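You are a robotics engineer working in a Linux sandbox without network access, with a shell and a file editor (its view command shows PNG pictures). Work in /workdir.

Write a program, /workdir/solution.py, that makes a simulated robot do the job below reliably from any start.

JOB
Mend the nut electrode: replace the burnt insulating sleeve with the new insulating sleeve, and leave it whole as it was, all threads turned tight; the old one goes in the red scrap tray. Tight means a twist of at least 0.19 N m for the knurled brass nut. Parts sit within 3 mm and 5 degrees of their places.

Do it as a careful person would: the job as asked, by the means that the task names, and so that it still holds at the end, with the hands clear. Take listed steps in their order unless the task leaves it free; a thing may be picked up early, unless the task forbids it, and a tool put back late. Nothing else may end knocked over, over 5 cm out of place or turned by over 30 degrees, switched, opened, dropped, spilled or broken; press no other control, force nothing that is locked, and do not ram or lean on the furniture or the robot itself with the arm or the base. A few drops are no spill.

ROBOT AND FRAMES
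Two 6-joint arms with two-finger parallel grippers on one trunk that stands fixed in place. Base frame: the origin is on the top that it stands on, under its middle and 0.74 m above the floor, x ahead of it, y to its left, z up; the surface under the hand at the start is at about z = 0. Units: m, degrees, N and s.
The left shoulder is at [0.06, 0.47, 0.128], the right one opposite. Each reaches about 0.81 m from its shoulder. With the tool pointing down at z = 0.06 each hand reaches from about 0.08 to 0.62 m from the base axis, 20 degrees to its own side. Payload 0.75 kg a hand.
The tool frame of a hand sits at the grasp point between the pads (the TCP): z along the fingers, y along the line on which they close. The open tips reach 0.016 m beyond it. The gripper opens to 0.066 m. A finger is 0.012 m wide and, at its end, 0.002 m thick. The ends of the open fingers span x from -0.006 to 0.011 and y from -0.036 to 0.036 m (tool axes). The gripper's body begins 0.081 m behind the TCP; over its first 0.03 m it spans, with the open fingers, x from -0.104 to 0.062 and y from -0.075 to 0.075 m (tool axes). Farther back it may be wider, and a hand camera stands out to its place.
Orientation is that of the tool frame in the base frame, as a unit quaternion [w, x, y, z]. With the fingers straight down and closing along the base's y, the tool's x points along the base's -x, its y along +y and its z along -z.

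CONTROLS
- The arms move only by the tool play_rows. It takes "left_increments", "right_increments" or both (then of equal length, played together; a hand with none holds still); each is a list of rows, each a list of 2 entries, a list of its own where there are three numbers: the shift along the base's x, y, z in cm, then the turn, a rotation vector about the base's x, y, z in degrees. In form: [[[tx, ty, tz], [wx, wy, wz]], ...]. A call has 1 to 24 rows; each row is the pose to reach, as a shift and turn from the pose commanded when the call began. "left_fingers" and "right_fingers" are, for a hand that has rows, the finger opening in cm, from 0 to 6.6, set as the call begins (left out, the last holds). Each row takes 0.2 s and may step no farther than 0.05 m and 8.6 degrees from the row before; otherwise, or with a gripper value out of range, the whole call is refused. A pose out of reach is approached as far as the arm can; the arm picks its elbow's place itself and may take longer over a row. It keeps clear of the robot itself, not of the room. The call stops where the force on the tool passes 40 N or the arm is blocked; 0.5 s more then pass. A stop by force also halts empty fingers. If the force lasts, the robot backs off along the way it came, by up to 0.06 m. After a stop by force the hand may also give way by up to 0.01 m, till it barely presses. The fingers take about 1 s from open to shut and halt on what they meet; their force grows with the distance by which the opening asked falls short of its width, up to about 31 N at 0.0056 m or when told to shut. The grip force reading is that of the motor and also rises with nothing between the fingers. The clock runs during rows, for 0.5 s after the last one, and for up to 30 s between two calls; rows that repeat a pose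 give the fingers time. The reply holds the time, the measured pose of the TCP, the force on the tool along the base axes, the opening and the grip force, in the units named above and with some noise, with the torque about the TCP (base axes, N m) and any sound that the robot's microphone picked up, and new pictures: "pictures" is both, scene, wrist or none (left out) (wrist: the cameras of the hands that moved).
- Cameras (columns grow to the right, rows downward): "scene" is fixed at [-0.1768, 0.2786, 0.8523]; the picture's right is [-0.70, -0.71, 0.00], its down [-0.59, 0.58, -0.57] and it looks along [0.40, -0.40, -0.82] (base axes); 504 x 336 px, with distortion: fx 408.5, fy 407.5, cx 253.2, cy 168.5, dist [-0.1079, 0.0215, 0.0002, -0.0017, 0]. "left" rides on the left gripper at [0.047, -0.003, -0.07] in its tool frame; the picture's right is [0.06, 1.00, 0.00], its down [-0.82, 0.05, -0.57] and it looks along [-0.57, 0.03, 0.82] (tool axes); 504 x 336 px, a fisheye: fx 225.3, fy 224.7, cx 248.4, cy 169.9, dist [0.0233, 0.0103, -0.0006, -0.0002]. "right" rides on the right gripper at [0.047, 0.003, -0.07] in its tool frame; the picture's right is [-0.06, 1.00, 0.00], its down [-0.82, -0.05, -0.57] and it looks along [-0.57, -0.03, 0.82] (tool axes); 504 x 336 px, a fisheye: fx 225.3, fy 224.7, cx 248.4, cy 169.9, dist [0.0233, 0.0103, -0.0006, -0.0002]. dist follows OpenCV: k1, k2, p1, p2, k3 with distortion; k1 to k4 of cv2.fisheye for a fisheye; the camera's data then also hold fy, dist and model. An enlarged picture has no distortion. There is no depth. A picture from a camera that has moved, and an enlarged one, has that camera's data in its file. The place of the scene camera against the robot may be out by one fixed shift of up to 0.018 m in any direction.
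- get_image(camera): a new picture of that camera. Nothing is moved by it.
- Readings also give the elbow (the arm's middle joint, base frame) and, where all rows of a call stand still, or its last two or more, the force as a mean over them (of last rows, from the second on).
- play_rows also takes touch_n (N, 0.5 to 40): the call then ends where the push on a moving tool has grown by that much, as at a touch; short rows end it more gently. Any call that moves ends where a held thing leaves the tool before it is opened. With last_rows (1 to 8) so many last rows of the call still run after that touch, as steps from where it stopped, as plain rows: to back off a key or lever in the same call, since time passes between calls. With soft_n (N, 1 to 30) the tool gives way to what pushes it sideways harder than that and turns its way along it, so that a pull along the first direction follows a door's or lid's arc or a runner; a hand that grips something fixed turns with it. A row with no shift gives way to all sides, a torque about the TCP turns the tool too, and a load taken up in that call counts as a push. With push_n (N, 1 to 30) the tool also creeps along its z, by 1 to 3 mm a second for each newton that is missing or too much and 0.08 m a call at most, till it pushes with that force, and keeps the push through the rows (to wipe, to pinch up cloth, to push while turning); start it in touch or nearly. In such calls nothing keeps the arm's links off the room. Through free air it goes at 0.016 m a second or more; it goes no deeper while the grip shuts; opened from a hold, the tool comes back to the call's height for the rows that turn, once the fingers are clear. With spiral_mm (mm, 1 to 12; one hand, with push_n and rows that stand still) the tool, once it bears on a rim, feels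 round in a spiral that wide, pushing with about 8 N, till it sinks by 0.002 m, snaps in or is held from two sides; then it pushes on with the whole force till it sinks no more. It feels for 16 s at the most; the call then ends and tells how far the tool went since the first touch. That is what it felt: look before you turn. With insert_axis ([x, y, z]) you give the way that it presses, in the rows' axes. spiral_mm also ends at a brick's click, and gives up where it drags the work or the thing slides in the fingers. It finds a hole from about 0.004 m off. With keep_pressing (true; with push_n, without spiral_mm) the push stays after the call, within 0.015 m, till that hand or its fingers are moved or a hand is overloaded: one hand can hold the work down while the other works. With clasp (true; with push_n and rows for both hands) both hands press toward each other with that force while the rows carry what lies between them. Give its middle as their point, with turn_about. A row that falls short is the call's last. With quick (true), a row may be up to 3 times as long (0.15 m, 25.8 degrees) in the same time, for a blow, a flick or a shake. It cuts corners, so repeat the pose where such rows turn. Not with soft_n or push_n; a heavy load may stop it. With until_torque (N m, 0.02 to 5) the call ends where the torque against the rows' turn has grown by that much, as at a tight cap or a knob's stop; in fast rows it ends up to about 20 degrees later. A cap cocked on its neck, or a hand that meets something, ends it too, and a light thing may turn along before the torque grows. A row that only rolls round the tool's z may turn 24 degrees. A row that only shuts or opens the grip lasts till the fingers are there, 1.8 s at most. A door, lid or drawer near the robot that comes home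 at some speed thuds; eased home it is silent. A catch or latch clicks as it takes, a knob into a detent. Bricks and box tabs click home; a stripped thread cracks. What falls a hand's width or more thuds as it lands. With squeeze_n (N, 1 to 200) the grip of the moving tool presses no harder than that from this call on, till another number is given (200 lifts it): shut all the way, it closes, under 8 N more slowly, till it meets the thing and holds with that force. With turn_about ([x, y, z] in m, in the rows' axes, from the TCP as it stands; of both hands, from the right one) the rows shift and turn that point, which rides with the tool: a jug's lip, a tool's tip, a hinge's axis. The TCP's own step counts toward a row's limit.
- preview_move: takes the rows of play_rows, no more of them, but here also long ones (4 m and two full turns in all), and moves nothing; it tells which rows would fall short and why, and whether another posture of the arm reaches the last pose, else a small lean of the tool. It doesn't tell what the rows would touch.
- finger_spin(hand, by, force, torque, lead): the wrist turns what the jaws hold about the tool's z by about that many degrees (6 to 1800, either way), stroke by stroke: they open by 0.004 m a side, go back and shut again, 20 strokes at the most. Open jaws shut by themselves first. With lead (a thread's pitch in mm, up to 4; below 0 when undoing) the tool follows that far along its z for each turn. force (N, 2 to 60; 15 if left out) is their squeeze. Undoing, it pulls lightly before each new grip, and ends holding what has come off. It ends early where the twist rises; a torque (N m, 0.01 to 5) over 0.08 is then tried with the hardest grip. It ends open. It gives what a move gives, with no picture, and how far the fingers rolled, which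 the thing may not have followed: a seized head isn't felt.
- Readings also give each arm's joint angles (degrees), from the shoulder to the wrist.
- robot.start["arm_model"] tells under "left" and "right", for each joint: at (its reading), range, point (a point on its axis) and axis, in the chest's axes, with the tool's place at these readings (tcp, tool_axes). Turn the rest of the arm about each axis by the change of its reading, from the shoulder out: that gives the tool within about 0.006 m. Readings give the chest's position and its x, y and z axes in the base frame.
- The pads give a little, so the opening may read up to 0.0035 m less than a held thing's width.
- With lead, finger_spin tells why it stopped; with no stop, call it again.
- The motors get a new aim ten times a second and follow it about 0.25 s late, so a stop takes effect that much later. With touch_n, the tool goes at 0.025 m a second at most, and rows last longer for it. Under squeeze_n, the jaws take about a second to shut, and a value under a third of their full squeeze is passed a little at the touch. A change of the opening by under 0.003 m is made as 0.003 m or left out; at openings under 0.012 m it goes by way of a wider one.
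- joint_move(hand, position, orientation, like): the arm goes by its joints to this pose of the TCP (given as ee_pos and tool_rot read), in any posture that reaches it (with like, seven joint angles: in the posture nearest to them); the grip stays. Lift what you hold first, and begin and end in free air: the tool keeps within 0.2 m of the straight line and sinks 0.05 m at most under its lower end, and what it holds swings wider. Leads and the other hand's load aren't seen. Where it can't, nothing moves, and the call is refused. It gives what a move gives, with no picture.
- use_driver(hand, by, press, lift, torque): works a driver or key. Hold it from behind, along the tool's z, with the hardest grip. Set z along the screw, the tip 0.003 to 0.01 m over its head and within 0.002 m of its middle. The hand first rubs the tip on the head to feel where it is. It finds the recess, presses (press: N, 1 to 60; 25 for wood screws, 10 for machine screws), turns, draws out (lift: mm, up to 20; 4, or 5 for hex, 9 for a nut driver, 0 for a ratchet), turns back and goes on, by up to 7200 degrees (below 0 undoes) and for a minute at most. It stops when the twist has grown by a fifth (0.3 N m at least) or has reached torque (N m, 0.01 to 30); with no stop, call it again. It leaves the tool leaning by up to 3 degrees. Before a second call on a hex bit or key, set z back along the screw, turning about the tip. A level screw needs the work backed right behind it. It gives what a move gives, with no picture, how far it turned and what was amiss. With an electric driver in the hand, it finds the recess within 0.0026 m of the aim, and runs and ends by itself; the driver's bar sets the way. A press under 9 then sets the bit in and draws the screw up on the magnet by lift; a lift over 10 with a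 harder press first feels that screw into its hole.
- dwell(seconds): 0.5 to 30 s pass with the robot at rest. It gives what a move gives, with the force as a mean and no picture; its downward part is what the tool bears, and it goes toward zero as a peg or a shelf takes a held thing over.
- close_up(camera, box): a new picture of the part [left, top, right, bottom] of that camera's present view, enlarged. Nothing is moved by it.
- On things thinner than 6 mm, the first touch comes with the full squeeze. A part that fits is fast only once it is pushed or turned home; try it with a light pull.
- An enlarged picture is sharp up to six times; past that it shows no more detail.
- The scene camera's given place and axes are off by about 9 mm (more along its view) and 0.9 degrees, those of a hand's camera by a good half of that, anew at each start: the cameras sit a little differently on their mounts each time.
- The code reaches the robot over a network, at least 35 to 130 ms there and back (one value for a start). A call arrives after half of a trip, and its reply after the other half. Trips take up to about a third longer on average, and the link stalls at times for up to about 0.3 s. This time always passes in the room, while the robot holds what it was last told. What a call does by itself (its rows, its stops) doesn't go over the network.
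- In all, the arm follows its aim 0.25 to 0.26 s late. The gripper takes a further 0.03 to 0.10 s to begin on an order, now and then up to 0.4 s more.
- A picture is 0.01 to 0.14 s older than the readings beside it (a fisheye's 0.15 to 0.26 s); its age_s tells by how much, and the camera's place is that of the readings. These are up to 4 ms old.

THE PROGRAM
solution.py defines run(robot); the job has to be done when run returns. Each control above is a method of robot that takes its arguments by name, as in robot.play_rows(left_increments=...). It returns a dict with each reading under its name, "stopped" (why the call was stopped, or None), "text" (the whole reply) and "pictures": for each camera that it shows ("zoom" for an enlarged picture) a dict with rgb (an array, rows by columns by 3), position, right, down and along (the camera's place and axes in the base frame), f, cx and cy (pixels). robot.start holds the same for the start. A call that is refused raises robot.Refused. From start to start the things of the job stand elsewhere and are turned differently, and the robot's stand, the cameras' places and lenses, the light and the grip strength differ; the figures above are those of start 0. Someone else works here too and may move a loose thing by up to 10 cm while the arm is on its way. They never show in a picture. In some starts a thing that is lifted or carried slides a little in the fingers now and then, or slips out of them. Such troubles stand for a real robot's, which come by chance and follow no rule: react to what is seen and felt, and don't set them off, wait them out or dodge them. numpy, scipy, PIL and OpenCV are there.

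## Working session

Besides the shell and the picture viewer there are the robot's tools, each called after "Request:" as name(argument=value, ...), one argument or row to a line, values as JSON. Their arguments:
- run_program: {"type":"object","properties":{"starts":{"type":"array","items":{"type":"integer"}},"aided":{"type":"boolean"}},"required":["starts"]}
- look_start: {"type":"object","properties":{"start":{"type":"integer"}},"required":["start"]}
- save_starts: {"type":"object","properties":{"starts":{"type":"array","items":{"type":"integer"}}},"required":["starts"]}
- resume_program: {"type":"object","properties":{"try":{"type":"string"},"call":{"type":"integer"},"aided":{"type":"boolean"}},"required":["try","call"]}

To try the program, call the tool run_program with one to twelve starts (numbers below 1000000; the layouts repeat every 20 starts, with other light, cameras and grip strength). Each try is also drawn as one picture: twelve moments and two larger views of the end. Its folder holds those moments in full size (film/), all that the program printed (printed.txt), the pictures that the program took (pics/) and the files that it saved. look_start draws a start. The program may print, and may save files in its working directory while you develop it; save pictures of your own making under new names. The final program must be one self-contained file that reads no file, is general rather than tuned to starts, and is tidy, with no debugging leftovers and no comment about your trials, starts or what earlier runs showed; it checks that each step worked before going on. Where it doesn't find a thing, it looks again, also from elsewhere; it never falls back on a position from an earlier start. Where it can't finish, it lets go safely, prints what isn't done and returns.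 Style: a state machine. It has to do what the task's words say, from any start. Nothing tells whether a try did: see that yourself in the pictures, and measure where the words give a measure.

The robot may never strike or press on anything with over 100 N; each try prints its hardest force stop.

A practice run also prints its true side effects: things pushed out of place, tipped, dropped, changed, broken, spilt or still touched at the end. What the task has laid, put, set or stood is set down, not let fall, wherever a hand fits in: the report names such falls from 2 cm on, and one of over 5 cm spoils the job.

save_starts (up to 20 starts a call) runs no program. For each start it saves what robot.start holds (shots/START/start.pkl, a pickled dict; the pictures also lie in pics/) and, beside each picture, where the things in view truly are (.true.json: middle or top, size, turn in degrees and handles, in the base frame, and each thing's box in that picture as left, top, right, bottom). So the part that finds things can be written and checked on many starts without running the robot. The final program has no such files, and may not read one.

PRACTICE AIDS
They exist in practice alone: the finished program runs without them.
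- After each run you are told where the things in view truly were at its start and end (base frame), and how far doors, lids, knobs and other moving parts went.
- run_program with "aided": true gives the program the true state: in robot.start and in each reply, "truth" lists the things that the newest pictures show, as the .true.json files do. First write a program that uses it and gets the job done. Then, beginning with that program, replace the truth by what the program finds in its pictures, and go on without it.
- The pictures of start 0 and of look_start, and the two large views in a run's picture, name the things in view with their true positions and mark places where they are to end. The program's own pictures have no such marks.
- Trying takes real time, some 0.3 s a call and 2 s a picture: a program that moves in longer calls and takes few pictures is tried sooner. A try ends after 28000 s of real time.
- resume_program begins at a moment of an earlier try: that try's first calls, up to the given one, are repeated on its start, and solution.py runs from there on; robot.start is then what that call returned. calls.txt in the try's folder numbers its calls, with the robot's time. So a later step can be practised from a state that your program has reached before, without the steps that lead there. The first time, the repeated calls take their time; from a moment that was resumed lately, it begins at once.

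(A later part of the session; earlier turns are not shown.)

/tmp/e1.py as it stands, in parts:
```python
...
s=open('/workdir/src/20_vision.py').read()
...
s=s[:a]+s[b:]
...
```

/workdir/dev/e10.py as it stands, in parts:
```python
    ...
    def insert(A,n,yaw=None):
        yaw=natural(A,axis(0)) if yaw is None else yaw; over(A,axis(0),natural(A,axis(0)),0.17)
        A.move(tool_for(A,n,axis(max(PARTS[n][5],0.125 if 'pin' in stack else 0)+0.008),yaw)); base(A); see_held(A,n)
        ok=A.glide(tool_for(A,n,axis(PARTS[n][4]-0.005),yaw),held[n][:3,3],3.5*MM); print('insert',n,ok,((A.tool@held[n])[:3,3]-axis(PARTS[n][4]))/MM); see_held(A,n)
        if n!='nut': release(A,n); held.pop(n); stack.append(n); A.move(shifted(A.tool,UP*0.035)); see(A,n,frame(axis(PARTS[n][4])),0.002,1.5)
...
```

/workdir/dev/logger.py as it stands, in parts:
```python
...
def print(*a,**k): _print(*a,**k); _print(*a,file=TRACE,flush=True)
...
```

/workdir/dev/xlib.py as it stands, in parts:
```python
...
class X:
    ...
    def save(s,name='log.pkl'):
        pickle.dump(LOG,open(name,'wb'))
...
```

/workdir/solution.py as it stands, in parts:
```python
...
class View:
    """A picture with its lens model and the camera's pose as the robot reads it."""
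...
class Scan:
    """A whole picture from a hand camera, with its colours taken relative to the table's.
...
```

View /workdir/runs/048_start517/film.png

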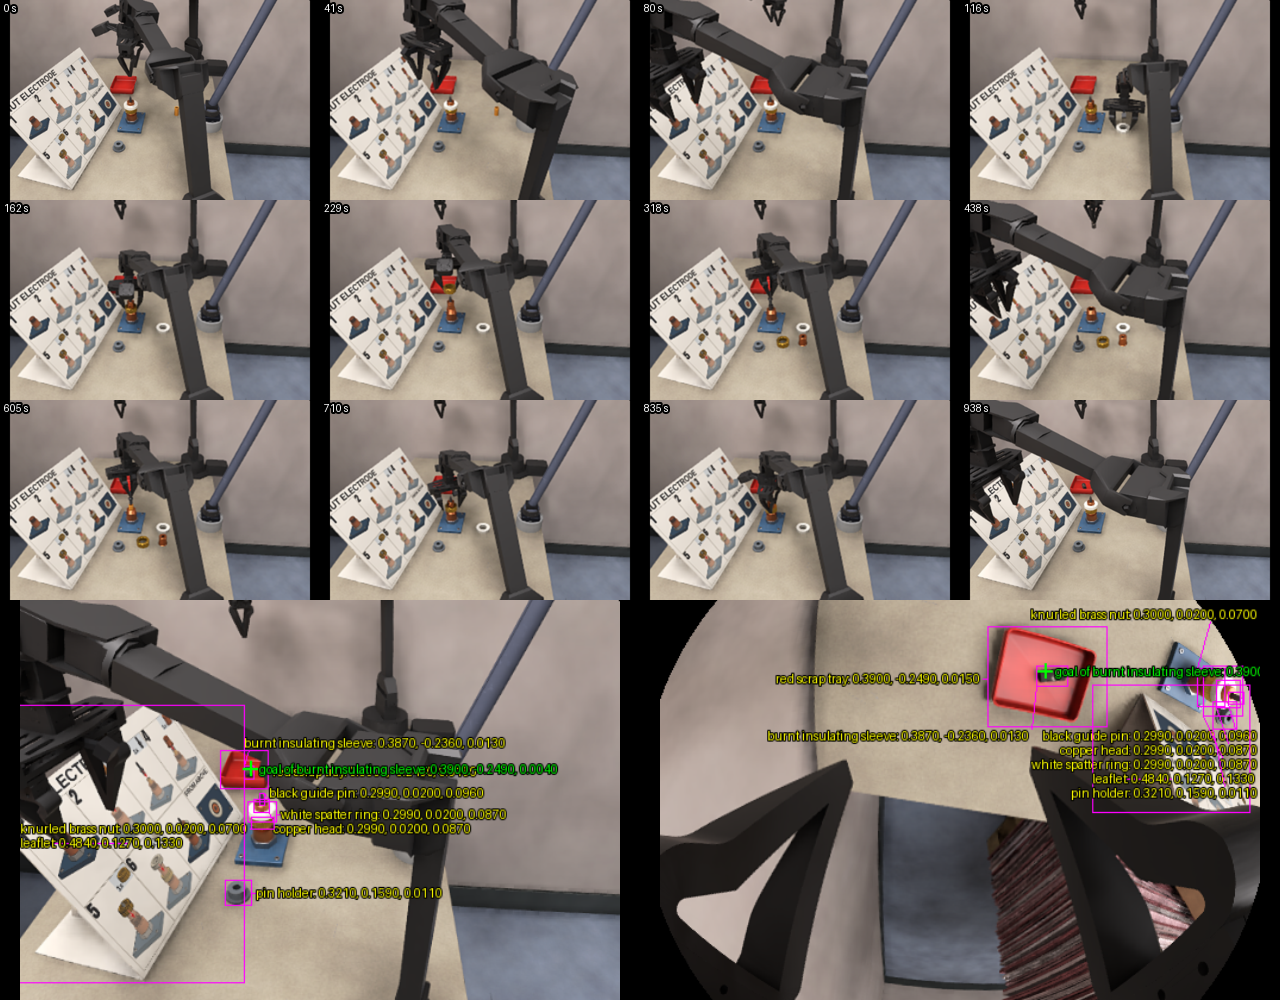

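```bash
cd /workdir && ls runs/048_start517/pics | grep png | tail -n +58 | tr '\n' ' '; echo; sed -n 325,480p runs/048_start517/calls.txt | cut -c1-170
```

```text
333_right.png 341_right.png 343_zoom.png 344_right.png 353_right.png 355_zoom.png 356_right.png 367_zoom.png 369_right.png 372_zoom.png 384_zoom.png 385_right.png 394_right.png 396_zoom.png 397_right.png 405_right.png 406_zoom.png 418_zoom.png 419_zoom.png 422_left.png 423_zoom.png 429_right.png 431_zoom.png 446_zoom.png 447_right.png 470_left.png 472_zoom.png 484_zoom.png 485_zoom.png 502_zoom.png 505_left.png 507_zoom.png 524_zoom.png 528_zoom.png 529_zoom.png 546_zoom.png 549_left.png 551_zoom.png 566_zoom.png 567_zoom.png 591_zoom.png 594_left.png 596_zoom.png 609_zoom.png 610_zoom.png 637_zoom.png 639_zoom.png 640_zoom.png 794_zoom.png 795_zoom.png 799_left.png 801_zoom.png 812_zoom.png 813_zoom.png 833_zoom.png 840_right.png 841_zoom.png 
325 409.8 s play_rows
326 411.0 s play_rows
327 411.1 s close_up
328 414.6 s play_rows
329 414.7 s get_image
330 415.8 s play_rows
331 415.9 s close_up
332 417.1 s play_rows
333 418.1 s play_rows
334 419.1 s play_rows
335 420.1 s play_rows
336 421.1 s play_rows
337 422.1 s play_rows
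338 423.1 s play_rows
339 424.5 s play_rows
340 425.5 s play_rows
341 426.5 s play_rows
342 429.9 s play_rows
343 430.0 s close_up
344 430.3 s get_image
345 431.3 s play_rows
346 432.3 s play_rows
347 433.3 s play_rows
348 434.3 s play_rows
349 435.3 s play_rows
350 438.1 s play_rows
351 439.1 s play_rows
352 439.2 s get_image
353 442.4 s play_rows
354 442.4 s close_up
355 442.7 s get_image
356 443.8 s play_rows
357 444.8 s play_rows
358 445.8 s play_rows
359 446.8 s play_rows
360 447.8 s play_rows
361 450.6 s play_rows
362 451.6 s play_rows
363 451.7 s get_image
364 451.8 s close_up
365 455.3 s play_rows
366 456.3 s play_rows
367 457.5 s play_rows
368 458.5 s play_rows
369 460.9 s play_rows
370 461.7 s joint_move
371 462.7 s play_rows
372 466.1 s play_rows
373 469.5 s play_rows
374 472.5 s play_rows
375 472.6 s close_up
376 472.8 s close_up
377 477.9 s play_rows
378 478.9 s play_rows
379 479.0 s get_image
380 479.3 s close_up
381 482.5 s play_rows
382 485.7 s play_rows
383 489.1 s play_rows
384 494.3 s play_rows
385 494.4 s get_image
386 495.7 s play_rows
387 495.8 s close_up
388 497.2 s play_rows
389 498.2 s play_rows
390 499.1 s play_rows
391 500.1 s play_rows
392 501.1 s play_rows
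393 502.1 s play_rows
394 503.1 s play_rows
395 504.1 s play_rows
396 505.3 s play_rows
397 506.3 s play_rows
398 507.5 s play_rows
399 513.0 s play_rows
400 514.9 s play_rows
401 515.0 s close_up
402 515.3 s get_image
403 516.3 s play_rows
404 517.3 s play_rows
405 518.3 s play_rows
406 519.3 s play_rows
407 520.3 s play_rows
408 521.3 s play_rows
409 522.3 s play_rows
410 523.3 s play_rows
411 524.2 s play_rows
412 525.2 s play_rows
413 526.2 s play_rows
414 527.2 s play_rows
415 528.2 s play_rows
416 529.2 s play_rows
417 530.2 s play_rows
418 531.6 s play_rows
419 533.0 s play_rows
420 536.6 s play_rows
421 538.6 s play_rows
422 542.0 s play_rows
423 545.8 s play_rows
424 545.9 s get_image
425 547.0 s play_rows
426 547.1 s close_up
427 548.2 s play_rows
428 549.2 s play_rows
429 550.2 s play_rows
430 551.2 s play_rows
431 552.2 s play_rows
432 553.2 s play_rows
433 554.1 s play_rows
434 555.5 s play_rows
435 556.5 s play_rows
436 558.0 s play_rows
437 560.4 s play_rows
438 560.5 s close_up
439 560.7 s close_up
440 561.9 s play_rows
441 562.9 s play_rows
442 563.9 s play_rows
443 564.9 s play_rows
444 565.9 s play_rows
445 566.8 s play_rows
446 567.8 s play_rows
447 568.8 s play_rows
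448 569.8 s play_rows
449 570.8 s play_rows
450 571.8 s play_rows
451 572.8 s play_rows
452 573.8 s play_rows
453 575.0 s play_rows
454 576.2 s play_rows
455 576.3 s close_up
456 578.5 s play_rows
457 579.5 s play_rows
458 579.6 s get_image
459 580.7 s play_rows
460 580.8 s close_up
461 582.0 s play_rows
462 583.0 s play_rows
463 584.0 s play_rows
464 585.0 s play_rows
465 586.0 s play_rows
466 587.0 s play_rows
467 588.0 s play_rows
468 589.0 s play_rows
469 589.9 s play_rows
470 591.3 s play_rows
471 592.3 s play_rows
472 593.3 s play_rows
473 594.3 s play_rows
474 595.3 s play_rows
475 596.3 s play_rows
476 597.3 s play_rows
477 597.4 s close_up
478 598.6 s play_rows
479 599.8 s play_rows
480 602.0 s play_rows
```

```bash
cd /workdir && cat src/25_scan.py src/55_eye.py
```

```text
# ---------------------------------------------------------------- colours

COLOURS = {
    "table": lambda light, warm, green: (np.hypot(warm, green) < 0.045) & (light > -1.1),
    "blue": lambda light, warm, green: (warm < -0.4) & (light > -1.4),
    "grey": lambda light, warm, green: (warm > -0.42) & (warm < -0.16) & (light > -0.8),
    "white": lambda light, warm, green: (warm > -0.3) & (warm < -0.06) & (light > 0),
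    "black": lambda light, warm, green: (np.abs(warm) < 0.4) & (light < -0.6),
    "brass": lambda light, warm, green: (warm > 0.35) & (green > 0.45 * warm),
    "orange": lambda light, warm, green: (warm > 0.35) & (green > 0.05 * warm) & (green < 0.45 * warm),
    "copper": lambda light, warm, green: (warm > 0.35) & (green < 0.05 * warm) & (green > -0.5 * warm),
    "red": lambda light, warm, green: (warm > 0.5) & (green < -0.5 * warm),
}


def log_level(value):
    """The logarithm of a pixel value, with the camera's flattening of highlights undone."""
    return np.log(value + 6) + 1.2e-5 * np.maximum(value - 170, 0) ** 2


def square(size):
    return np.ones((size, size), np.uint8)


def patches(mask, smallest):
    """The connected patches of a mask that have at least so many pixels."""
    _, labels, stats, _ = cv2.connectedComponentsWithStats(mask)
    return [labels == label for label in np.flatnonzero(stats[1:, cv2.CC_STAT_AREA] >= smallest) + 1]


class Blob:
    """A patch of one colour: its pixels' rays from the camera, and how much bare ground borders it."""

    def __init__(self, eye, rays, pixel_angle, bordered):
        self.eye, self.rays, self.pixel_angle, self.bordered = eye, rays, pixel_angle, bordered

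    def points(self, height):
        return self.eye + self.rays * (height - self.eye[2]) / self.rays[:, 2:]

    def area(self, height):
        return ((self.points(height) - self.eye) ** 2).sum() * self.pixel_angle ** 2

    def rectangle(self, height):
        """The middle of the smallest rectangle round it, its sides, and the heading of the longer."""
        middle, sides, angle = cv2.minAreaRect(self.points(height)[:, :2].astype(np.float32))
        return np.r_[middle, 0], np.sort(sides), (angle + 90 * (sides[1] > sides[0])) * DEG

    def middle(self, height):
        return self.rectangle(height)[0]


class Scan:
    """A whole picture from a hand camera, with its colours taken relative to the table's.
    If the table's tint is not known yet, it is taken from the table just before the robot."""

    def __init__(self, view, camera, tint=None):
        self.view, self.camera = view, camera
        pixels = np.dstack(np.meshgrid(*map(np.arange, view.size)))
        self.rays = (view.rays(pixels.reshape(-1, 2)) @ camera[:3, :3].T).reshape(view.rgb.shape)
        self.downward = self.rays[..., 2] < -0.4
        smooth = cv2.GaussianBlur(view.rgb.astype(np.float32), (0, 0), 0.8)
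        red, green, blue = log_level(smooth).transpose(2, 0, 1)
        tints, light = np.dstack([red - blue, green - blue]), (red + green + blue) / 3
        lit = self.downward & (light > log_level(60)) & (red < log_level(250))
        if tint is None:
            ahead = camera[0, 3] - camera[2, 3] * self.rays[..., 0] / np.minimum(self.rays[..., 2], -0.4)
            tint = np.median(tints[lit & (self.rays[..., 2] < -0.85) & (ahead > 0.02) & (ahead < 0.22)], 0)
        self.tint = tint
        plain = lit & (np.linalg.norm(tints - tint, axis=2) < 0.04)
        ceiling = np.where(blue < log_level(230), log_level(255), np.inf)
        warm, green = (channel - np.minimum(blue + t, ceiling) for channel, t in zip((red, green), tint))
        shades = light - np.median(light[plain] if plain.any() else light), warm, 2 * green - warm
        self.masks = {colour: cv2.morphologyEx((rule(*shades) & self.downward).astype(np.uint8),
                                               cv2.MORPH_OPEN, square(3))
                      for colour, rule in COLOURS.items()}
        self.masks["table"] = sum(patches(self.masks["table"], 1500), np.zeros(view.rgb.shape[:2], np.uint8))

    def blobs(self, colour):
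        ground = (self.masks["table"] | self.masks["blue"] | self.masks["red"]) > 0
        for patch in patches(cv2.morphologyEx(self.masks[colour], cv2.MORPH_CLOSE, square(5)), 20):
            near, far = (cv2.dilate(patch.astype(np.uint8), square(size)) for size in (9, 17))
            bordered = ground[far > near].sum() / max((far > near).sum(), 1)
            yield Blob(self.camera[:3, 3], self.rays[patch], 1 / self.view.f[0], bordered)

    def shows(self, colour, points):
        """Which of these places have that colour."""
        pixels = self.view.project(carry(inverse(self.camera), points))
        column, row = np.clip(pixels.round(), 0, self.view.size - 1).astype(int).T
        return (self.masks[colour][row, column] > 0) & self.view.inside(pixels)


# ---------------------------------------------------------------- looking

PADS = np.array([3.5, 0, 11.4]) * MM
TIPS = np.array([0, 0, 16.4]) * MM
FAIR_FIT, GOOD_FIT, CLEAN_FIT = 0.45, 0.58, 0.8
SHORTLIST = 12


class Eye(Arm):
    """An arm that looks at the things on the bench, and at its load, with its hand camera."""

    def __init__(self, robot, side, bench):
        super().__init__(robot, side, bench.calibration)
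        self.bench = bench
        self.load, self.hold = None, None
        self.tint = None

    def zoom(self, points, margin=6):
        """An enlarged picture from the hand camera that holds these points."""
        pixels = self.lens.project(carry(inverse(self.camera), points))
        low = np.clip(pixels.min(0) - margin, 0, self.lens.size - 40)
        high = np.clip(pixels.max(0) + margin, low + 40, self.lens.size)
        reply = self.robot.close_up(camera=self.side, box=[int(v) for v in np.r_[low, high]])
        return View(reply["pictures"]["zoom"])

    def scan(self):
        view = View(self.robot.get_image(camera=self.side)["pictures"][self.side])
        scan = Scan(view, self.camera, self.tint)
        self.tint = scan.tint
        return scan

    def solids(self, but=()):
        """The fingers, the load, the electrode's base and the things on the bench, in the camera frame."""
        back, tool = inverse(self.camera), inverse(self.mount)
        solids = [(finger_shapes(self.opening), tool), (BASE, back @ self.calibration.electrode)]
        solids += [(thing.shapes, back @ pose) for thing, pose in self.bench.placed(self.bench.tray)]
        if self.load:
            solids.append((self.load.shapes, tool @ self.hold))
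        return [(shapes, pose) for shapes, pose in solids if shapes not in but]

    def in_sight(self, points):
        """Which points are in the picture, with nothing known before them."""
        points = carry(inverse(self.camera), points)
        return self.lens.inside(self.lens.project(points)) & ~hidden_by(self.solids(), points)

    # ---- calibrating

    def measure_fingers(self):
        """Calibrate the camera's mount on the fingers."""
        tips = [(x, side * (self.opening / 2 + 0.012), z)
                for x, z in ((0.01, 0.018), (-0.01, -0.005)) for side in (1, -1)]
        view, guess = self.zoom(carry(self.tool, tips), 14), inverse(self.mount)
        fit = best_of(fit_model(view, finger_shapes(self.opening), guess, spread(8 * MM, 0.5 * DEG),
                                search=0.014, start=shifted(guess, unit(guess[:3, 3]) * depth * MM))
                      for depth in range(-24, 25, 4))
        if fit.support > CLEAN_FIT:
            self.calibration.update(lambda: inverse(self.mount), fit)
        return fit.support > CLEAN_FIT

    def measure_base(self, guess, search, tilts):
        """Calibrate the arm on the electrode's base. False if it does not show there."""
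        corners = [(x * MM, y * MM, 0.01) for x, y in rectangle(47, 62)]
        outline = np.vstack([corners, drum(0.02 + search, 0.05, 0.1)])
        view, guess = self.zoom(carry(guess, outline), 6 + search / MM), inverse(self.camera) @ guess
        stack = [(part.shapes, frame(UP * part.seat)) for part in self.bench.stack]
        others = self.solids([BASE] + [shapes for shapes, _ in stack])
        trust = spread(0.01 + search, 2 * DEG + np.ptp(tilts) * DEG)
        fit = Fit(guess)
        for _ in range(3):
            starts = [fit.pose @ frame(axes=turn([a * DEG, b * DEG, 0])) for a in tilts for b in tilts]
            fit = best_of([fit] + [fit_model(view, BASE, fit.pose, trust, others, search, start, stack)
                                   for start in starts])
            if fit.support > CLEAN_FIT:
                break
        if fit.support > GOOD_FIT:
            self.calibration.loosen(self.slot)
            self.calibration.update(lambda: inverse(self.camera) @ self.calibration.electrode, fit)
        return fit.support > GOOD_FIT

    def find_base(self):
        """Look for the electrode's blue base from where the hand is, and calibrate the arm on it."""
        blobs = [blob for blob in self.scan().blobs("blue") if 0.003 < blob.area(PLATE[2]) < 0.02]
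        for blob in sorted(blobs, key=lambda blob: -blob.bordered)[:3]:
            middle, _, along = blob.rectangle(PLATE[2])
            guess = frame(middle, turn(UP * (along % np.pi - np.pi / 2)))
            self.calibration.suppose(guess)
            if self.measure_base(guess, 0.015, (-4, 0, 4)):
                return True
        return False

    def recalibrate(self, roughly=False):
        """Calibrate the arm anew on the electrode's base, from near by."""
        searches = [(0.003, (0,))] * (not roughly) + [(0.018, (-2, 0, 2))]
        if not any(self.measure_base(self.calibration.electrode, *search) for search in searches):
            raise Trouble("the electrode's base doesn't show")

    # ---- measuring

    def match(self, thing, guesses, search, tilt, depth):
        """The best fit of a thing to a picture of the poses in which it may be. Of many poses only the
        likeliest are fitted, and since one may fit by chance, it has to hide what is behind it."""
        outline, many = thing.outline(search + 0.012 * (thing.knurl > 0)), len(guesses) > SHORTLIST
        view = self.zoom(np.vstack([carry(guess, outline) for guess in guesses]))
        back, others = inverse(self.camera), self.solids([thing.shapes])
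        trust = spread([search, search, depth], tilt, back[:3, :3])
        guesses = [back @ guess for guess in guesses]
        if many:
            guesses.sort(key=lambda guess: -aligned(view, thing.shapes, guess, others, search).support)
        fit = best_of(fit_model(view, thing.shapes, guess, trust, others, search, knurl=thing.knurl)
                      for guess in guesses[:SHORTLIST])
        doubt = max(shown_through(view, (thing.shapes, fit.pose), others) - 0.4, 0) if many else 0
        pose = self.camera @ fit.pose
        return Fit(frame(pose[:3, 3], swing(UP, pose[:3, 2])), fit.support - doubt)

    def measure(self, thing, guess, search, tilt=0.4 * DEG, depth=1.5 * MM, rises=()):
        """A thing's pose near a guess, or None. If it fits poorly there, it is tried leaning as well,
        at each of the rises (mm)."""
        fit = self.match(thing, [shifted(guess, UP * k * depth) for k in (-1.3, 0, 1.3)], search, tilt, depth)
        if fit.support < GOOD_FIT and rises:
            guesses = [shifted(pose, UP * rise * MM) for pose in thing.tilted(guess, 27) for rise in rises]
            leaning = self.match(thing, guesses, max(search, 8 * MM), 5 * DEG, 3 * MM)
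            fit = leaning if leaning.support > max(fit.support + 0.1, GOOD_FIT) else fit
        return fit.pose if fit.support > FAIR_FIT else None

    def locate(self, thing, search):
        """Measure a thing where it is taken to be, and note and return its pose."""
        guess, fitted = self.bench.pose_of(thing), thing in self.bench.stack
        loosely = {} if upright(guess) else {"tilt": 8 * DEG, "depth": 3 * MM}
        seen = self.measure(thing, guess, search, rises=() if fitted else (0, 5), **loosely)
        if seen is None:
            raise Missing(thing)
        pose = straightened(seen, (seen if loosely else guess)[2, 3])
        thing.pose = None if fitted else pose
        return pose

    def measure_load(self):
        """See how the load sits in the fingers now; it may have slid down or swung between the pads."""
        seen = self.measure(self.load, self.tool @ self.hold, 2 * MM, 1.5 * DEG, rises=range(-20, 6, 5))
        if seen is None:
            raise Trouble(f"the {self.load.name} doesn't show in the fingers")
        self.hold = inverse(self.tool) @ seen

    # ---- finding

    def strays(self, thing, scan):
        """The patches of a thing's colour and size that nothing known accounts for, likeliest first."""
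        bench, height, ranked = self.bench, thing.height / 2, []
        size = 2 * thing.radius * np.hypot(1.5 * thing.radius, 0.6 * thing.height)
        for blob in scan.blobs(thing.colour):
            middle = blob.middle(height)
            if (blob.bordered > 0.25 and bench.room_at(middle) > 0 and blob.area(height) < 6 * size
                    and (thing.pose is None or flat_distance(middle, thing.pose[:3, 3]) < 0.14)):
                unexplained = self.in_sight(blob.points(bench.floor(middle) + MM))
                if unexplained.mean() > 0.4:
                    blob.rays = blob.rays[unexplained]
                    ranked.append((abs(np.log(blob.area(height) / size)), blob))
        ranked.sort(key=lambda entry: entry[0] - entry[1].bordered)
        return [blob for misfit, blob in ranked if misfit < 1.3][:3]

    def find(self, thing, scan, fallen):
        """The pose of a thing that shows where it was not known to be, or None."""
        bench = self.bench
        if thing is bench.tray:
            return self.find_tray(scan)
        holstered = self.find_at_holder() if thing is bench.pin else None
        if holstered is not None:
            return holstered
        for blob in self.strays(thing, scan):
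            floor = bench.floor(blob.middle(thing.height / 2))
            guesses = [shifted(rest, blob.middle(floor + carry(rest, thing.middle)[2]) + UP * floor)
                       for rest in thing.rests(thing.tips * fallen)]
            leeway = (12 * MM, 5 * DEG, 4 * MM) if fallen else (8 * MM, 0.4 * DEG, 3 * MM)
            fit = self.match(thing, guesses, *leeway)
            if fit.support > (GOOD_FIT if fallen else FAIR_FIT):
                return straightened(fit.pose, floor)
        return None

    def find_at_holder(self):
        """The pin's pose if it stands in or on its holder and was not known to be there, or None."""
        pin, holder = self.bench.pin, self.bench.holder
        if holder.pose is None or not self.in_sight([carry(holder.pose, UP * 0.045)])[0]:
            return None
        if pin.pose is not None and flat_distance(pin.pose[:3, 3], holder.pose[:3, 3]) < 0.01:
            return None
        stands = [shifted(holder.pose, UP * height) for height in (HOLDER_FLOOR, holder.height)]
        fit = self.match(pin, stands, 8 * MM, 0.4 * DEG, 1.5 * MM)
        return stands[int(fit.pose[2, 3] > 0.012)] if fit.support > GOOD_FIT else None

    def find_tray(self, scan):
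        for blob in scan.blobs("red"):
            middle, sides, along = blob.rectangle(self.bench.tray.height / 2)
            steep = blob.rays[:, 2].max() < -0.5
            if 0.095 < sides[0] < 0.145 and 0.115 < sides[1] < 0.165 and blob.bordered > 0.4 and steep:
                return frame(middle, turn(UP * along))
        return None

    def find_on_electrode(self, part):
        """The pose of a part that has come to rest on the electrode, seated or cocked, or None."""
        guesses = [pose for height in np.arange(part.seat, self.bench.top() + 0.005, 0.008)
                   for pose in part.tilted(frame(self.bench.axis(height)), 27)]
        fit = self.match(part, guesses, 8 * MM, 6 * DEG, 5 * MM)
        return fit.pose if fit.support > GOOD_FIT else None

    def look_round(self, fallen=()):
        """Look for the loose things in a new picture, and for the fallen ones in any pose.
        True if one of them shows in a new place."""
        bench, scan, news = self.bench, self.scan(), False
        if self.tool[2, 3] > 0.25:
            bench.note_table(scan)
        for thing in bench.things:
            tipped = thing in fallen if thing.pose is None else not upright(thing.pose)
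            pose = None if thing in bench.stack + [self.load] else self.find(thing, scan, tipped)
            if pose is not None:
                moved = np.inf if thing.pose is None else flat_distance(pose[:3, 3], thing.pose[:3, 3])
                news |= moved > max(0.02, thing.radius / 2)
                thing.pose = pose
                bench.chart()
        return news

    def glance(self):
        """Make sure that nothing has been moved, before the hand goes down among the things."""
        if self.look_round():
            raise Trouble("something has been moved")
```

```bash
cd /workdir && python3 -c "
from PIL import Image
n=['333_right','341_right','344_right','356_right','385_right','397_right']
ims=[Image.open(f'runs/048_start517/pics/{k}.png').convert('RGB') for k in n]
W=Image.new('RGB',(504*3,336*2))
for i,m in enumerate(ims): W.paste(m,(504*(i%3),336*(i//3)))
W.save('/tmp/m517.png')
"; cat src/60_hand.py
```

```text
# ---------------------------------------------------------------- handling

WIDEST = 0.066
FULL_SQUEEZE = 200
MARGIN = 22 * MM
OVER_ALL = 0.07
TWISTS = np.arange(-105, 106, 15) * DEG
STEEPEST = 45 * DEG
LOOKOUT_HEIGHT = 0.32
LOOKOUTS = [(0.33, 65, 0), (0.33, 42, 85), (0.33, 35, 0), (0.31, 85, -40), (0.41, 62, -70), (0.41, 62, 70),
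            (0.36, 15, 0)]


def pinching(place, yaw, slant):
    """The tool pose with the pads at a place and the fingers slanted toward the camera's heading."""
    return pointing_down(place, yaw) @ frame(axes=turn([0, -slant, 0])) @ frame(-PADS)


def same_grasp(a, b):
    return np.linalg.norm(carry(a, PADS) - carry(b, PADS)) < 6 * MM and abs(a[:3, 1] @ b[:3, 1]) > 0.94


def opening_for(part):
    """The opening with which the fingers go down round a part."""
    return min(part.width + 0.024, WIDEST)


def tips_at(tool, height):
    return shifted(tool, UP * (height - carry(tool, TIPS)[2]))


class Hand(Eye):
    """An arm that gets about the bench and handles the things on it."""

    def __init__(self, robot, side, bench):
        super().__init__(robot, side, bench)
        self.blocked, self.attempts = [], 0

    def play(self, aims, fingers=None, **options):
        super().play(aims, fingers, **options)
        if self.load and not self.holds(self.load):
            raise Trouble(f"the {self.load.name} has slipped from the fingers")

    def holds(self, part):
        return abs(self.opening - part.width) < 3.5 * MM

    # ---- getting about

    def lookout(self, reach, inward, twist=0):
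        """A pose high over the table, so many degrees round from straight ahead toward the middle."""
        angle = -np.sign(self.chain.shoulder[1]) * DEG
        place = self.chain.shoulder + reach * level(inward * angle)
        return pointing_down(np.r_[place[:2], LOOKOUT_HEIGHT], (inward + twist) * angle)

    @property
    def nearest_lookout(self):
        return self.lookout(0.33, abs(self.outward(self.tool[:3, 3])) / DEG)

    def retire(self):
        self.travel(self.nearest_lookout)
        self.move(self.lookout(*LOOKOUTS[-1]))

    def gaps(self, tool, opening, posts):
        """The room round the hand and its load, and lastly the room under the gripper's body."""
        points = hand_points(opening)
        body = carry(tool, points[points[:, 2] < -0.055])
        if self.load:
            points = np.vstack([points, carry(self.hold, self.load.outline())])
        return np.r_[self.bench.gaps(carry(tool, points), posts), body[:, 2].min()]

    def drawn_in(self, pose):
        """The pose, nearer to the shoulder."""
        place = pose[:3, 3]
        return shifted(pose, level(self.outward(place)) * min(0.3 - self.reach(place), 0))

    def routes(self, goal):
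        """Ways to a pose as lists of poses: higher and higher, and then drawn in as well."""
        ends = self.tool, goal
        for detour in (False, True):
            for height in np.arange(min(pose[2, 3] for pose in ends), LOOKOUT_HEIGHT + 0.02, 0.015):
                up, over = (shifted(pose, UP * max(height - pose[2, 3], 0)) for pose in ends)
                route = [up] + [self.drawn_in(up), self.drawn_in(over)] * detour + [over]
                yield [pose for pose, last in zip(route, [ends[0]] + route)
                       if min(np.abs(pose - other).max() for other in (last, goal)) > 4 * MM] + [goal]

    def near_trunk(self, tool, opening):
        return self.gaps(tool, opening, np.array(TRUNK))[:len(TRUNK)].min() < MARGIN

    def travel(self, goal, **options):
        """Go to a pose by the first way that keeps clear of everything, or else by the clearest.
        The room that is lacking at its ends may be lacking near them only."""
        opening, posts, ways = max(self.opening, options.get("fingers", 0)), self.bench.posts(), []
        ends = self.tool, goal
        at_ends = np.minimum(np.min([self.gaps(end, opening, posts) for end in ends], 0), MARGIN)
        by_trunk = any(self.near_trunk(end, opening) for end in ends)
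        for route in self.routes(goal):
            stops = [self.joints_for(pose) for pose in route]
            if any(stop is None for stop in stops):
                continue
            path = np.vstack([np.linspace(a, b, 14) for a, b in zip([self.joints] + stops, stops)])
            lacks = np.zeros(len(at_ends))
            for joints in path:
                tool = self.chain.pose(joints + self.offsets)
                away = min(flat_distance(tool[:3, 3], end[:3, 3]) for end in ends)
                wanted = np.maximum(at_ends, np.minimum(at_ends + 0.3 * away, MARGIN / 2))
                lacks = np.maximum(lacks, wanted - self.gaps(tool, opening, posts))
            refused = by_trunk and not self.allowed(path[1::len(stops)])
            ways.append((lacks.sum() + 20 * MM * refused, stops))
            if ways[-1][0] < 3 * MM:
                break
        if not ways:
            raise Trouble(f"the {self.side} hand can't reach {goal[:3, 3].round(3)}")
        for stop in min(ways, key=lambda way: way[0] + MM * len(way[1]))[1]:
            self.sweep(stop, **options)

    def rise(self, height):
        self.move(shifted(self.tool, UP * height))

    def can_descend(self, tool, opening):
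        """Whether the hand can come down to a pose. Near the trunk the robot is asked, for a place
        a little nearer still, both as the joints will read and as they will truly stand."""
        near = self.near_trunk(tool, opening)
        tool = shifted(tool, -level(bearing(tool[:3, 3])) * 3 * MM * near)
        above, down = (self.joints_for(shifted(tool, UP * rise)) for rise in (0.06, 0))
        if above is None or down is None:
            return False
        return not near or self.allowed([*np.linspace(self.aim, above, 5)[1:], down, down + self.offsets])

    def best_pose(self, choices, opening, but=None):
        """Of some (tool pose, drawback) choices, the pose in reach that leaves the hand most room."""
        posts = self.bench.posts(but)
        costs = [(np.maximum(30 * MM - self.gaps(tool, opening, posts), 0) ** 2).sum() + drawback ** 2
                 for tool, drawback in choices]
        for index in np.argsort(costs):
            if self.can_descend(choices[index][0], opening):
                return choices[index][0]
        raise Trouble(f"the {self.side} hand can't reach {choices[0][0][:3, 3].round(3)}")

    # ---- taking

    def grasps(self, part, pose, goal):
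        """The (tool pose, drawback) choices for taking a part that is to go to a goal. Far out the
        fingers slant outward, and they slant with a part that leans, so that it can be stood up.
        A part that is hemmed in can be taken aslant, or if it lies, by either end."""
        pinch, slant = carry(pose, UP * part.pinch), min(lean(pose), STEEPEST)
        around = [(self.outward(pinch) + twist, 6 * MM * abs(twist)) for twist in TWISTS]
        if upright(pose):
            far = max(self.reach(place) + 0.4 * (place[2] + part.pinch) for place in (pose[:3, 3], goal))
            slants = [(np.interp(far, [0.56, 0.6], [0, 10 * DEG]), 0)]
            if part not in self.bench.stack:
                slants += [(angle * DEG, (20 + abs(angle)) * MM) for angle in (-35, -18, 18, 35)]
            return [(pinching(pinch, yaw, slant), drawback + more) for yaw, drawback in around
                    for slant, more in slants]
        if lean(pose) > 165 * DEG:
            ways = [(yaw, slant, drawback) for yaw, drawback in around]
        else:
            ways = [(bearing(-side * pose[:3, 2]), side * slant, 0) for side in (1, -1)]
        ends = carry(pose, [UP * 9 * MM, UP * (part.height - 9 * MM)]) if abs(pose[2, 2]) < 0.5 else []
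        places = [(pinch, 26 * MM * slant / STEEPEST)] + [(end, 30 * MM) for end in ends]
        choices = [(pinching(place, yaw, 0), drawback + more) for yaw, _, drawback in ways
                   for place, more in places]
        return choices + [(pinching(pinch, yaw, slant), drawback) for yaw, slant, drawback in ways]

    def reach_for(self, part, goal):
        """Bring the open fingers round a part, and return its pose. Grasps found blocked are shunned."""
        pose = self.bench.pose_of(part)
        opening = opening_for(part) if upright(pose) else part.width + 0.012
        choices = [(tool, drawback + 0.05 * sum(same_grasp(tool, other) for other in self.blocked))
                   for tool, drawback in self.grasps(part, pose, goal)]
        grasp = self.best_pose(choices, opening, part)
        try:
            pose, grasp = self.line_up(part, grasp, goal)
            if opening < opening_for(part):
                self.grip(opening)
            self.glide(grasp, PADS)
            if self.tool[2, 3] - grasp[2, 3] > 4 * MM:
                raise Blocked(f"the fingers met something on the way down to the {part.name}")
        except Blocked:
            self.blocked.append(grasp)
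            raise
        return pose

    def line_up(self, part, grasp, goal):
        """Bring the open fingers over a part for a close look. Returns its pose, and the grasp for that."""
        bench, pose = self.bench, self.bench.pose_of(part)
        if part not in bench.stack:
            self.travel(tips_at(grasp, max(OVER_ALL, part.span(pose)[1] + MARGIN)), fingers=opening_for(part))
            self.glance()
        for _ in range(3):
            self.travel(tips_at(grasp, part.span(pose)[1] + 0.014), fingers=opening_for(part))
            if part in bench.stack:
                self.recalibrate()
            pose = self.locate(part, 2 * MM if part in bench.stack else 20 * MM)
            grasp = min((tool for tool, _ in self.grasps(part, pose, goal)),
                        key=lambda tool: np.linalg.norm(step_between(grasp, tool)))
            if flat_distance(self.tool[:3, 3], grasp[:3, 3]) < 5 * MM:
                break
        return pose, grasp

    def shut_on(self, part, pose):
        self.grip(0.0, squeeze_n=FULL_SQUEEZE)
        if not self.holds(part):
            raise Missing(part)
        self.load, self.hold, self.attempts = part, inverse(self.tool) @ pose, 0
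        self.hold[1, 3] = 0.0

    def draw_out(self, place, height):
        """Draw the load up a shaft at a place till its foot is seen to be that high."""
        for _ in range(4):
            if self.foot[2] < height and not self.slide_to(np.r_[place[:2], height + 2 * MM], force=7.0):
                raise Trouble(f"the {self.load.name} sticks")
            self.measure_load()
            if self.foot[2] > height - 2 * MM:
                return
        raise Trouble(f"the {self.load.name} keeps sliding in the fingers")

    # ---- putting

    @property
    def askew(self):
        """How far the load's top leans from the line of the fingers toward the camera."""
        return np.arctan2(self.hold[0, 2], -self.hold[2, 2])

    @property
    def quarter_turns(self):
        """How the load can be put down as it is held: 0 is upright, 1 or -1 lying, 2 or -2 upturned."""
        return np.sign(self.askew) * ((abs(self.askew) + 35 * DEG) // (90 * DEG))

    @property
    def foot(self):
        """The place under the load's foot, at the height of its lowest point."""
        pose = self.tool @ self.hold
        return np.r_[pose[:2, 3], self.load.span(pose)[0]]

    def placing(self, place, yaw):
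        """The tool pose that has the load at rest with its foot at a place."""
        tool, angle = pointing_down((0, 0, 0), yaw), self.quarter_turns * np.pi / 2
        axis = carry(tool, [np.sin(angle), 0, -np.cos(angle)])
        tool = frame(axes=swing((tool @ self.hold)[:3, 2], axis) @ tool[:3, :3])
        pose = tool @ self.hold
        return shifted(tool, place - np.r_[pose[:2, 3], self.load.span(pose)[0]])

    def hover(self, place, height):
        """Bring the load that high over a place, with the hand turned so as to fit down there.
        What can't stand yet is laid crosswise, where slanted fingers can take it best."""
        twists = TWISTS[np.abs(TWISTS) > 70 * DEG] if self.quarter_turns else TWISTS
        choices = [(self.placing(place, self.outward(place) + twist), 6 * MM * twist) for twist in twists]
        self.travel(shifted(self.best_pose(choices, self.opening + 0.016), UP * (height - place[2])))

    def slide_to(self, place, **options):
        """Bring the load's foot straight up or down to a place. False if something is in the way."""
        return self.glide(self.placing(place, heading(self.tool)), self.hold[:3, 3], **options)

    def lower_to(self, place, within):
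        """Lower the load till it bears on something. True if that is at the height of this place."""
        if self.slide_to(place - UP * 12 * MM):
            raise Trouble(f"the {self.load.name} finds nothing to bear on")
        if self.foot[2] - place[2] > within:
            self.measure_load()
        return self.foot[2] - place[2] < within

    def set_down(self, place):
        if not self.lower_to(place, 6 * MM):
            raise Trouble(f"the {self.load.name} met something on the way down")

    def press_home(self, seat):
        """Lower the load onto its seat, wiggling it in where it catches."""
        for radius in np.array([0, 0.8, 1.2, 1.6, 2.0]) * DEG:
            if radius:
                self.wiggle(radius)
            if self.lower_to(seat, 3.5 * MM):
                return
        raise Trouble(f"the {self.load.name} doesn't go home")

    def let_go(self):
        """Stop pressing and open the fingers a little."""
        self.load = None
        self.follow([self.joints])
        self.grip(min(self.opening + 0.016, WIDEST), squeeze_n=FULL_SQUEEZE)

    def back_off(self, height):
        """Take the open fingers up till they are clear of that height."""
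        self.move(tips_at(self.tool, height + 0.018))
```

View /tmp/m517.png

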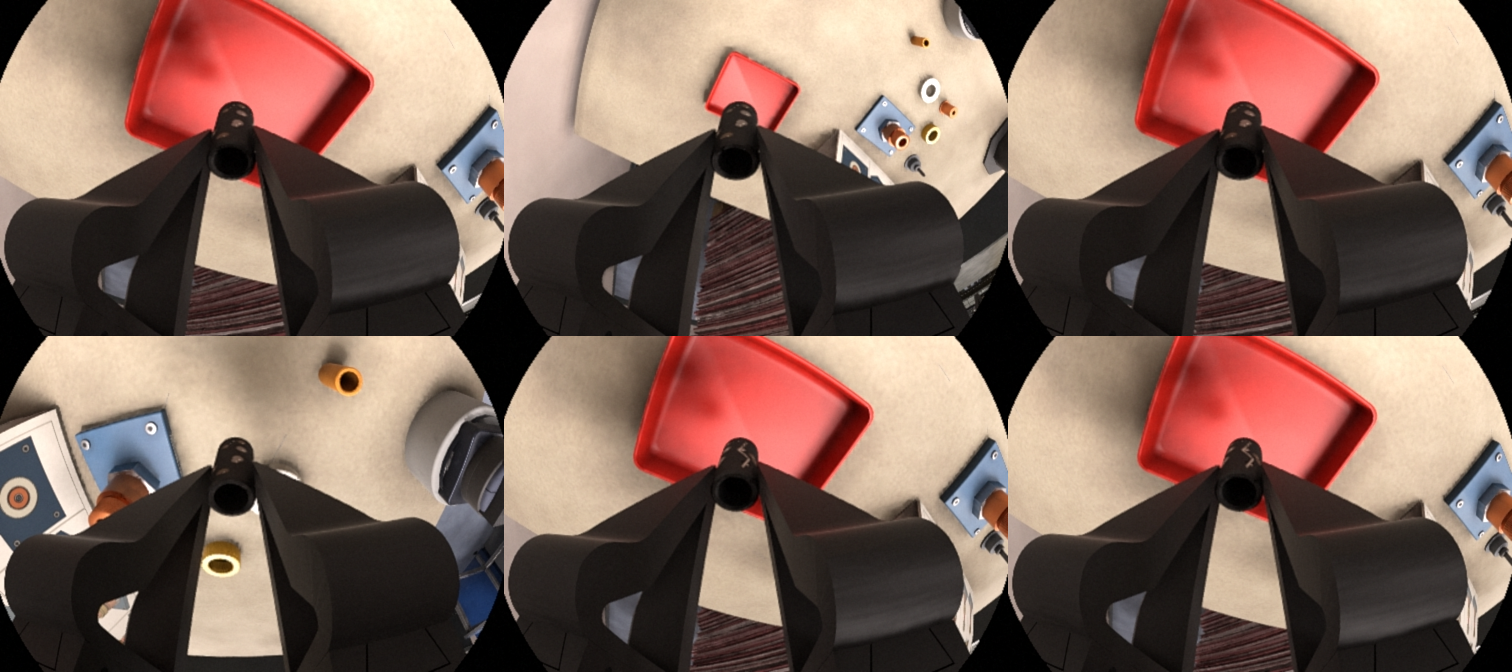

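```bash
cd /workdir && cat runs/048_start517/pics/333_right.json; sed -n 1,50p src/20_vision.py; cat src/50_bench.py
```

```text
{"position": [0.3456, -0.2703, 0.1565], "right": [-0.4437, 0.8962, -0.0048], "down": [0.6962, 0.3481, 0.6278], "along": [0.5643, 0.2753, -0.7783], "f": 225.3, "cx": 248.4, "cy": 169.9, "fy": 224.7, "dist": [0.0233, 0.0103, -0.0006, -0.0002], "model": "fisheye", "age_s": 0.181}
# ---------------------------------------------------------------- pictures and model fitting

class View:
    """A picture with its lens model and the camera's pose as the robot reads it."""

    def __init__(self, picture):
        self.rgb = np.asarray(picture["rgb"])
        self.size = np.array(self.rgb.shape[1::-1])
        self.f = np.array([picture["f"], picture.get("fy", picture["f"])], float)
        self.centre = np.array([picture["cx"], picture["cy"]], float)
        self.model = picture.get("model")
        self.dist = np.array(picture.get("dist", ()), float)
        u, _, v = np.linalg.svd(np.array([picture[k] for k in ("right", "down", "along")]).T)
        self.pose = frame(picture["position"], u @ v)
        smooth = cv2.GaussianBlur(self.rgb.astype(np.float32), (0, 0), 0.7)
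        red, green, blue = np.log(smooth + 25).transpose(2, 0, 1)
        self.tones = np.dstack([(red + green + blue) / 3, red - blue, 2 * green - red - blue])
        self.fields = {}

    def field(self, coarseness):
        """The picture's edges, each as a vector at twice the angle of its normal."""
        if coarseness not in self.fields:
            tones = cv2.GaussianBlur(self.tones, (0, 0), 0.7 * coarseness)
            across, down = (cv2.Sobel(tones, cv2.CV_32F, *d, scale=coarseness / 8) for d in ((1, 0), (0, 1)))
            xx, xy, yy = (across ** 2).sum(2), (across * down).sum(2), (down ** 2).sum(2)
            self.fields[coarseness] = np.dstack([xx - yy, 2 * xy]) / (xx + yy + 0.02 ** 2)[..., None]
        return self.fields[coarseness]

    def project(self, points):
        points = np.atleast_2d(points)
        if self.model == "fisheye":
            radius = np.hypot(points[:, 0], points[:, 1]) + 1e-12
            angle = np.arctan2(radius, points[:, 2])
            bent = angle * np.polyval(np.r_[self.dist[::-1], 1], angle ** 2)
            flat = points[:, :2] * (bent / radius)[:, None]
        else:
            flat = points[:, :2] / np.maximum(points[:, 2:], 1e-4)
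            if self.model == "radial":
                square = (flat ** 2).sum(1, keepdims=True)
                flat = flat * (1 + self.dist[0] * square + self.dist[1] * square ** 2)
        return flat * self.f + self.centre

    def rays(self, pixels):
        flat = (np.atleast_2d(pixels) - self.centre) / self.f
        bent = np.linalg.norm(flat, axis=1, keepdims=True) + 1e-12
        factors = {"fisheye": self.dist, "radial": self.dist[:2]}.get(self.model, np.zeros(1))
        plain = bent
        for _ in range(8):
            plain = bent / np.polyval(np.r_[factors[::-1], 1], plain ** 2)


# ---------------------------------------------------------------- what is where

CELL = 5 * MM
TABLE_CORNER = np.array([-0.1, -0.6])
TABLE_CELLS = np.dstack(np.mgrid[:160, :240, :1][..., 0]) * CELL + np.r_[TABLE_CORNER, 0]
TRUNK = [(0, 0, 0.055, 0.06), (0, 0, 0.03, 1.0)]


class Bench:
    """What is known of the things on the table, and of the room between them."""

    def __init__(self):
        self.calibration = Calibration()
        self.old = Thing("burnt sleeve", "black", OLD_SLEEVE, 90, seat=50, pinch=30, width=17)
        self.new = Thing("new sleeve", "orange", NEW_SLEEVE, 90, seat=50, pinch=30, width=17)
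        self.pin = Thing("guide pin", "black", PIN, 180, seat=68, pinch=40, width=8.5)
        self.head = Thing("copper head", "copper", HEAD, 180, seat=70, pinch=21, width=26)
        self.nut = Thing("brass nut", "brass", NUT, 180, seat=60, pinch=10, width=43, knurl=0.4)
        self.ring = Thing("spatter ring", "white", RING, 90, seat=80, pinch=9, width=50.5)
        self.holder = Thing("pin holder", "grey", HOLDER)
        self.tray = Thing("scrap tray", "red", TRAY)
        self.mended = [self.new, self.pin, self.head, self.nut, self.ring]
        self.stack = [self.old] + self.mended[1:]
        self.things = [self.tray, self.holder, self.old] + self.mended
        self.bare = np.zeros(TABLE_CELLS.shape[:2], bool)
        self.room = np.zeros(self.bare.shape)

    # ---- the things

    def axis(self, height=0.0):
        return self.calibration.electrode[:3, 3] + UP * height

    def top(self):
        return max([BODY_TOP] + [part.seat + part.height for part in self.stack])

    def rest(self, part):
        """Where a part's foot comes to rest when it is put on the electrode."""
        return self.axis(part.seat + THREAD_LENGTH * (part is self.nut))

    def goes_on_top(self, part):
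        return part in self.mended[len(self.stack):][:1] or (part is self.old and not self.stack)

    def loose_on_top(self):
        """The part that lies on the electrode without being seated, if any."""
        return next((thing for thing, pose in self.placed()
                     if thing not in self.stack and flat_distance(pose[:3, 3], self.axis()) < 0.02), None)

    def put_on(self, part):
        part.pose = None
        self.stack.append(part)

    def forget(self, thing):
        thing.pose = None
        if thing in self.stack:
            self.stack.remove(thing)

    def pose_of(self, thing):
        return frame(self.axis(thing.seat)) if thing in self.stack else thing.pose

    def placed(self, but=None):
        """The things whose places are known, each with its pose."""
        poses = [(thing, self.pose_of(thing)) for thing in self.things if thing is not but]
        return [(thing, pose) for thing, pose in poses if pose is not None]

    def floor(self, place):
        """The height of what is under a place: the base plate, the tray's floor or the table."""
        for pose, size in ((self.calibration.electrode, PLATE), (self.tray.pose, TRAY_INSIDE)):
            if pose is not None and (np.abs(carry(inverse(pose), place)) < size)[:2].all():
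                return size[2]
        return 0.0

    def scrapped(self):
        pose = self.old.pose
        return pose is not None and self.floor(carry(pose, self.old.middle)) == TRAY_INSIDE[2]

    # ---- the room between them

    def posts(self, but=None):
        """Upright cylinders (x, y, radius, top) that hold all known obstacles."""
        posts = TRUNK + [(*self.axis()[:2], 0.02, BODY_TOP)]
        for y in (-0.028, 0.028):
            posts.append((*carry(self.calibration.electrode, (0, y, 0))[:2], 0.055, 0.015))
        for thing, pose in self.placed(but):
            points, middle = carry(pose, thing.outline()), carry(pose, thing.middle)
            posts.append((*middle[:2], flat_distance(points, middle).max(), points[:, 2].max()))
        return np.array(posts)

    def note_table(self, scan):
        self.bare |= scan.shows("table", TABLE_CELLS.reshape(-1, 3)).reshape(self.bare.shape)
        self.chart()

    def chart(self):
        """Find each cell's distance from the large areas that are neither bare nor known."""
        unknown = ~self.bare
        for x, y, radius, _ in self.posts():
            unknown &= flat_distance(TABLE_CELLS, (x, y, 0)) > radius
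        disc = cv2.getStructuringElement(cv2.MORPH_ELLIPSE, (13, 13))
        unknown = cv2.morphologyEx(unknown.astype(np.uint8), cv2.MORPH_OPEN, disc)
        outside, inside = (cv2.distanceTransform(m, cv2.DIST_L2, 5) for m in (1 - unknown, unknown))
        self.room = np.clip(outside - inside, -30, 60) * CELL

    def room_at(self, points):
        cells = np.clip((points[..., :2] - TABLE_CORNER) / CELL + 0.5, 0, np.array(self.room.shape) - 1)
        return self.room[tuple(cells.astype(int).T)]

    def gaps(self, points, posts):
        """The points' least distance from each post, from the table, and from the unknown areas.
        What stands on those is taken to lean back like the leaflet."""
        beside = flat_distance(points[:, None, :2], posts[:, :2]) - posts[:, 2]
        above = points[:, 2:] - posts[:, 3]
        outside = np.hypot(np.maximum(beside, 0), np.maximum(above, 0))
        apart = outside + np.minimum(np.maximum(beside, above), 0)
        unknown = 0.9 * (self.room_at(points) + 0.5 * points[:, 2])
        return np.r_[apart.min(0), points[:, 2].min(), unknown.min()]

    def free_spot(self, arm, extra):
        """A bare spot in easy reach, near the electrode, with room for the hand and some extra."""
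        cells = TABLE_CELLS[cv2.erode(self.bare.astype(np.uint8), square(13)) > 0]
        if not len(cells):
            raise Trouble("no bare table is known")
        posts = self.posts()
        beside = flat_distance(cells[:, None, :2], posts[:, :2]) - posts[:, 2]
        wanted = np.interp(posts[:, 3], [0.015, 0.04, 0.065, 0.09], [0.045, 0.065, 0.07, 0.11])
        reach = arm.reach(cells)
        lacks = np.c_[extra + wanted - beside, extra + 0.09 - self.room_at(cells), 0.04 - cells[:, 0],
                      0.25 - reach, reach - 0.49]
        return cells[np.argmin(flat_distance(cells, self.axis()) + 10 * np.maximum(lacks, 0).sum(1))]
```

```bash
cd /workdir && cat > dev/t_red.py <<'EOF'
import sys, json, numpy as np, cv2
sys.path.insert(0,'/workdir')
import solution as S
from PIL import Image
def load(p):
    d=json.load(open(p+'.json')); d['rgb']=np.array(Image.open(p+'.png').convert('RGB')); return S.View(d)
d='runs/048_start517/pics/'
v=load(d+'043_right'); t=S.Scan(v,v.pose).tint
print(t)
out=[]
for k in ['333_right','344_right','385_right']:
    v=load(d+k); s=S.Scan(v,v.pose,t)
    im=v.rgb.copy(); im[s.masks['red']>0]=(0,255,0); im[s.masks['copper']>0]=(0,0,255)
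    out.append(im)
    print(v.rgb[85:110:5,200:260:10].reshape(-1,3)[::3].tolist())
Image.fromarray(np.hstack(out)).save('/tmp/m517.png')
EOF
python3 dev/t_red.py
```

```text
[0.3172586  0.16552687]
[[255, 99, 93], [254, 129, 121], [255, 106, 100], [255, 134, 127], [253, 110, 103], [255, 137, 131], [254, 107, 101], [252, 138, 133], [253, 106, 99], [39, 26, 22]]
[[255, 101, 93], [254, 133, 126], [255, 108, 100], [255, 135, 128], [255, 109, 104], [255, 134, 127], [255, 108, 102], [252, 137, 132], [254, 106, 100], [38, 24, 21]]
[[237, 81, 74], [255, 121, 115], [249, 92, 85], [255, 125, 118], [255, 98, 91], [255, 126, 120], [255, 100, 93], [253, 127, 121], [254, 103, 96], [44, 30, 26]]
```

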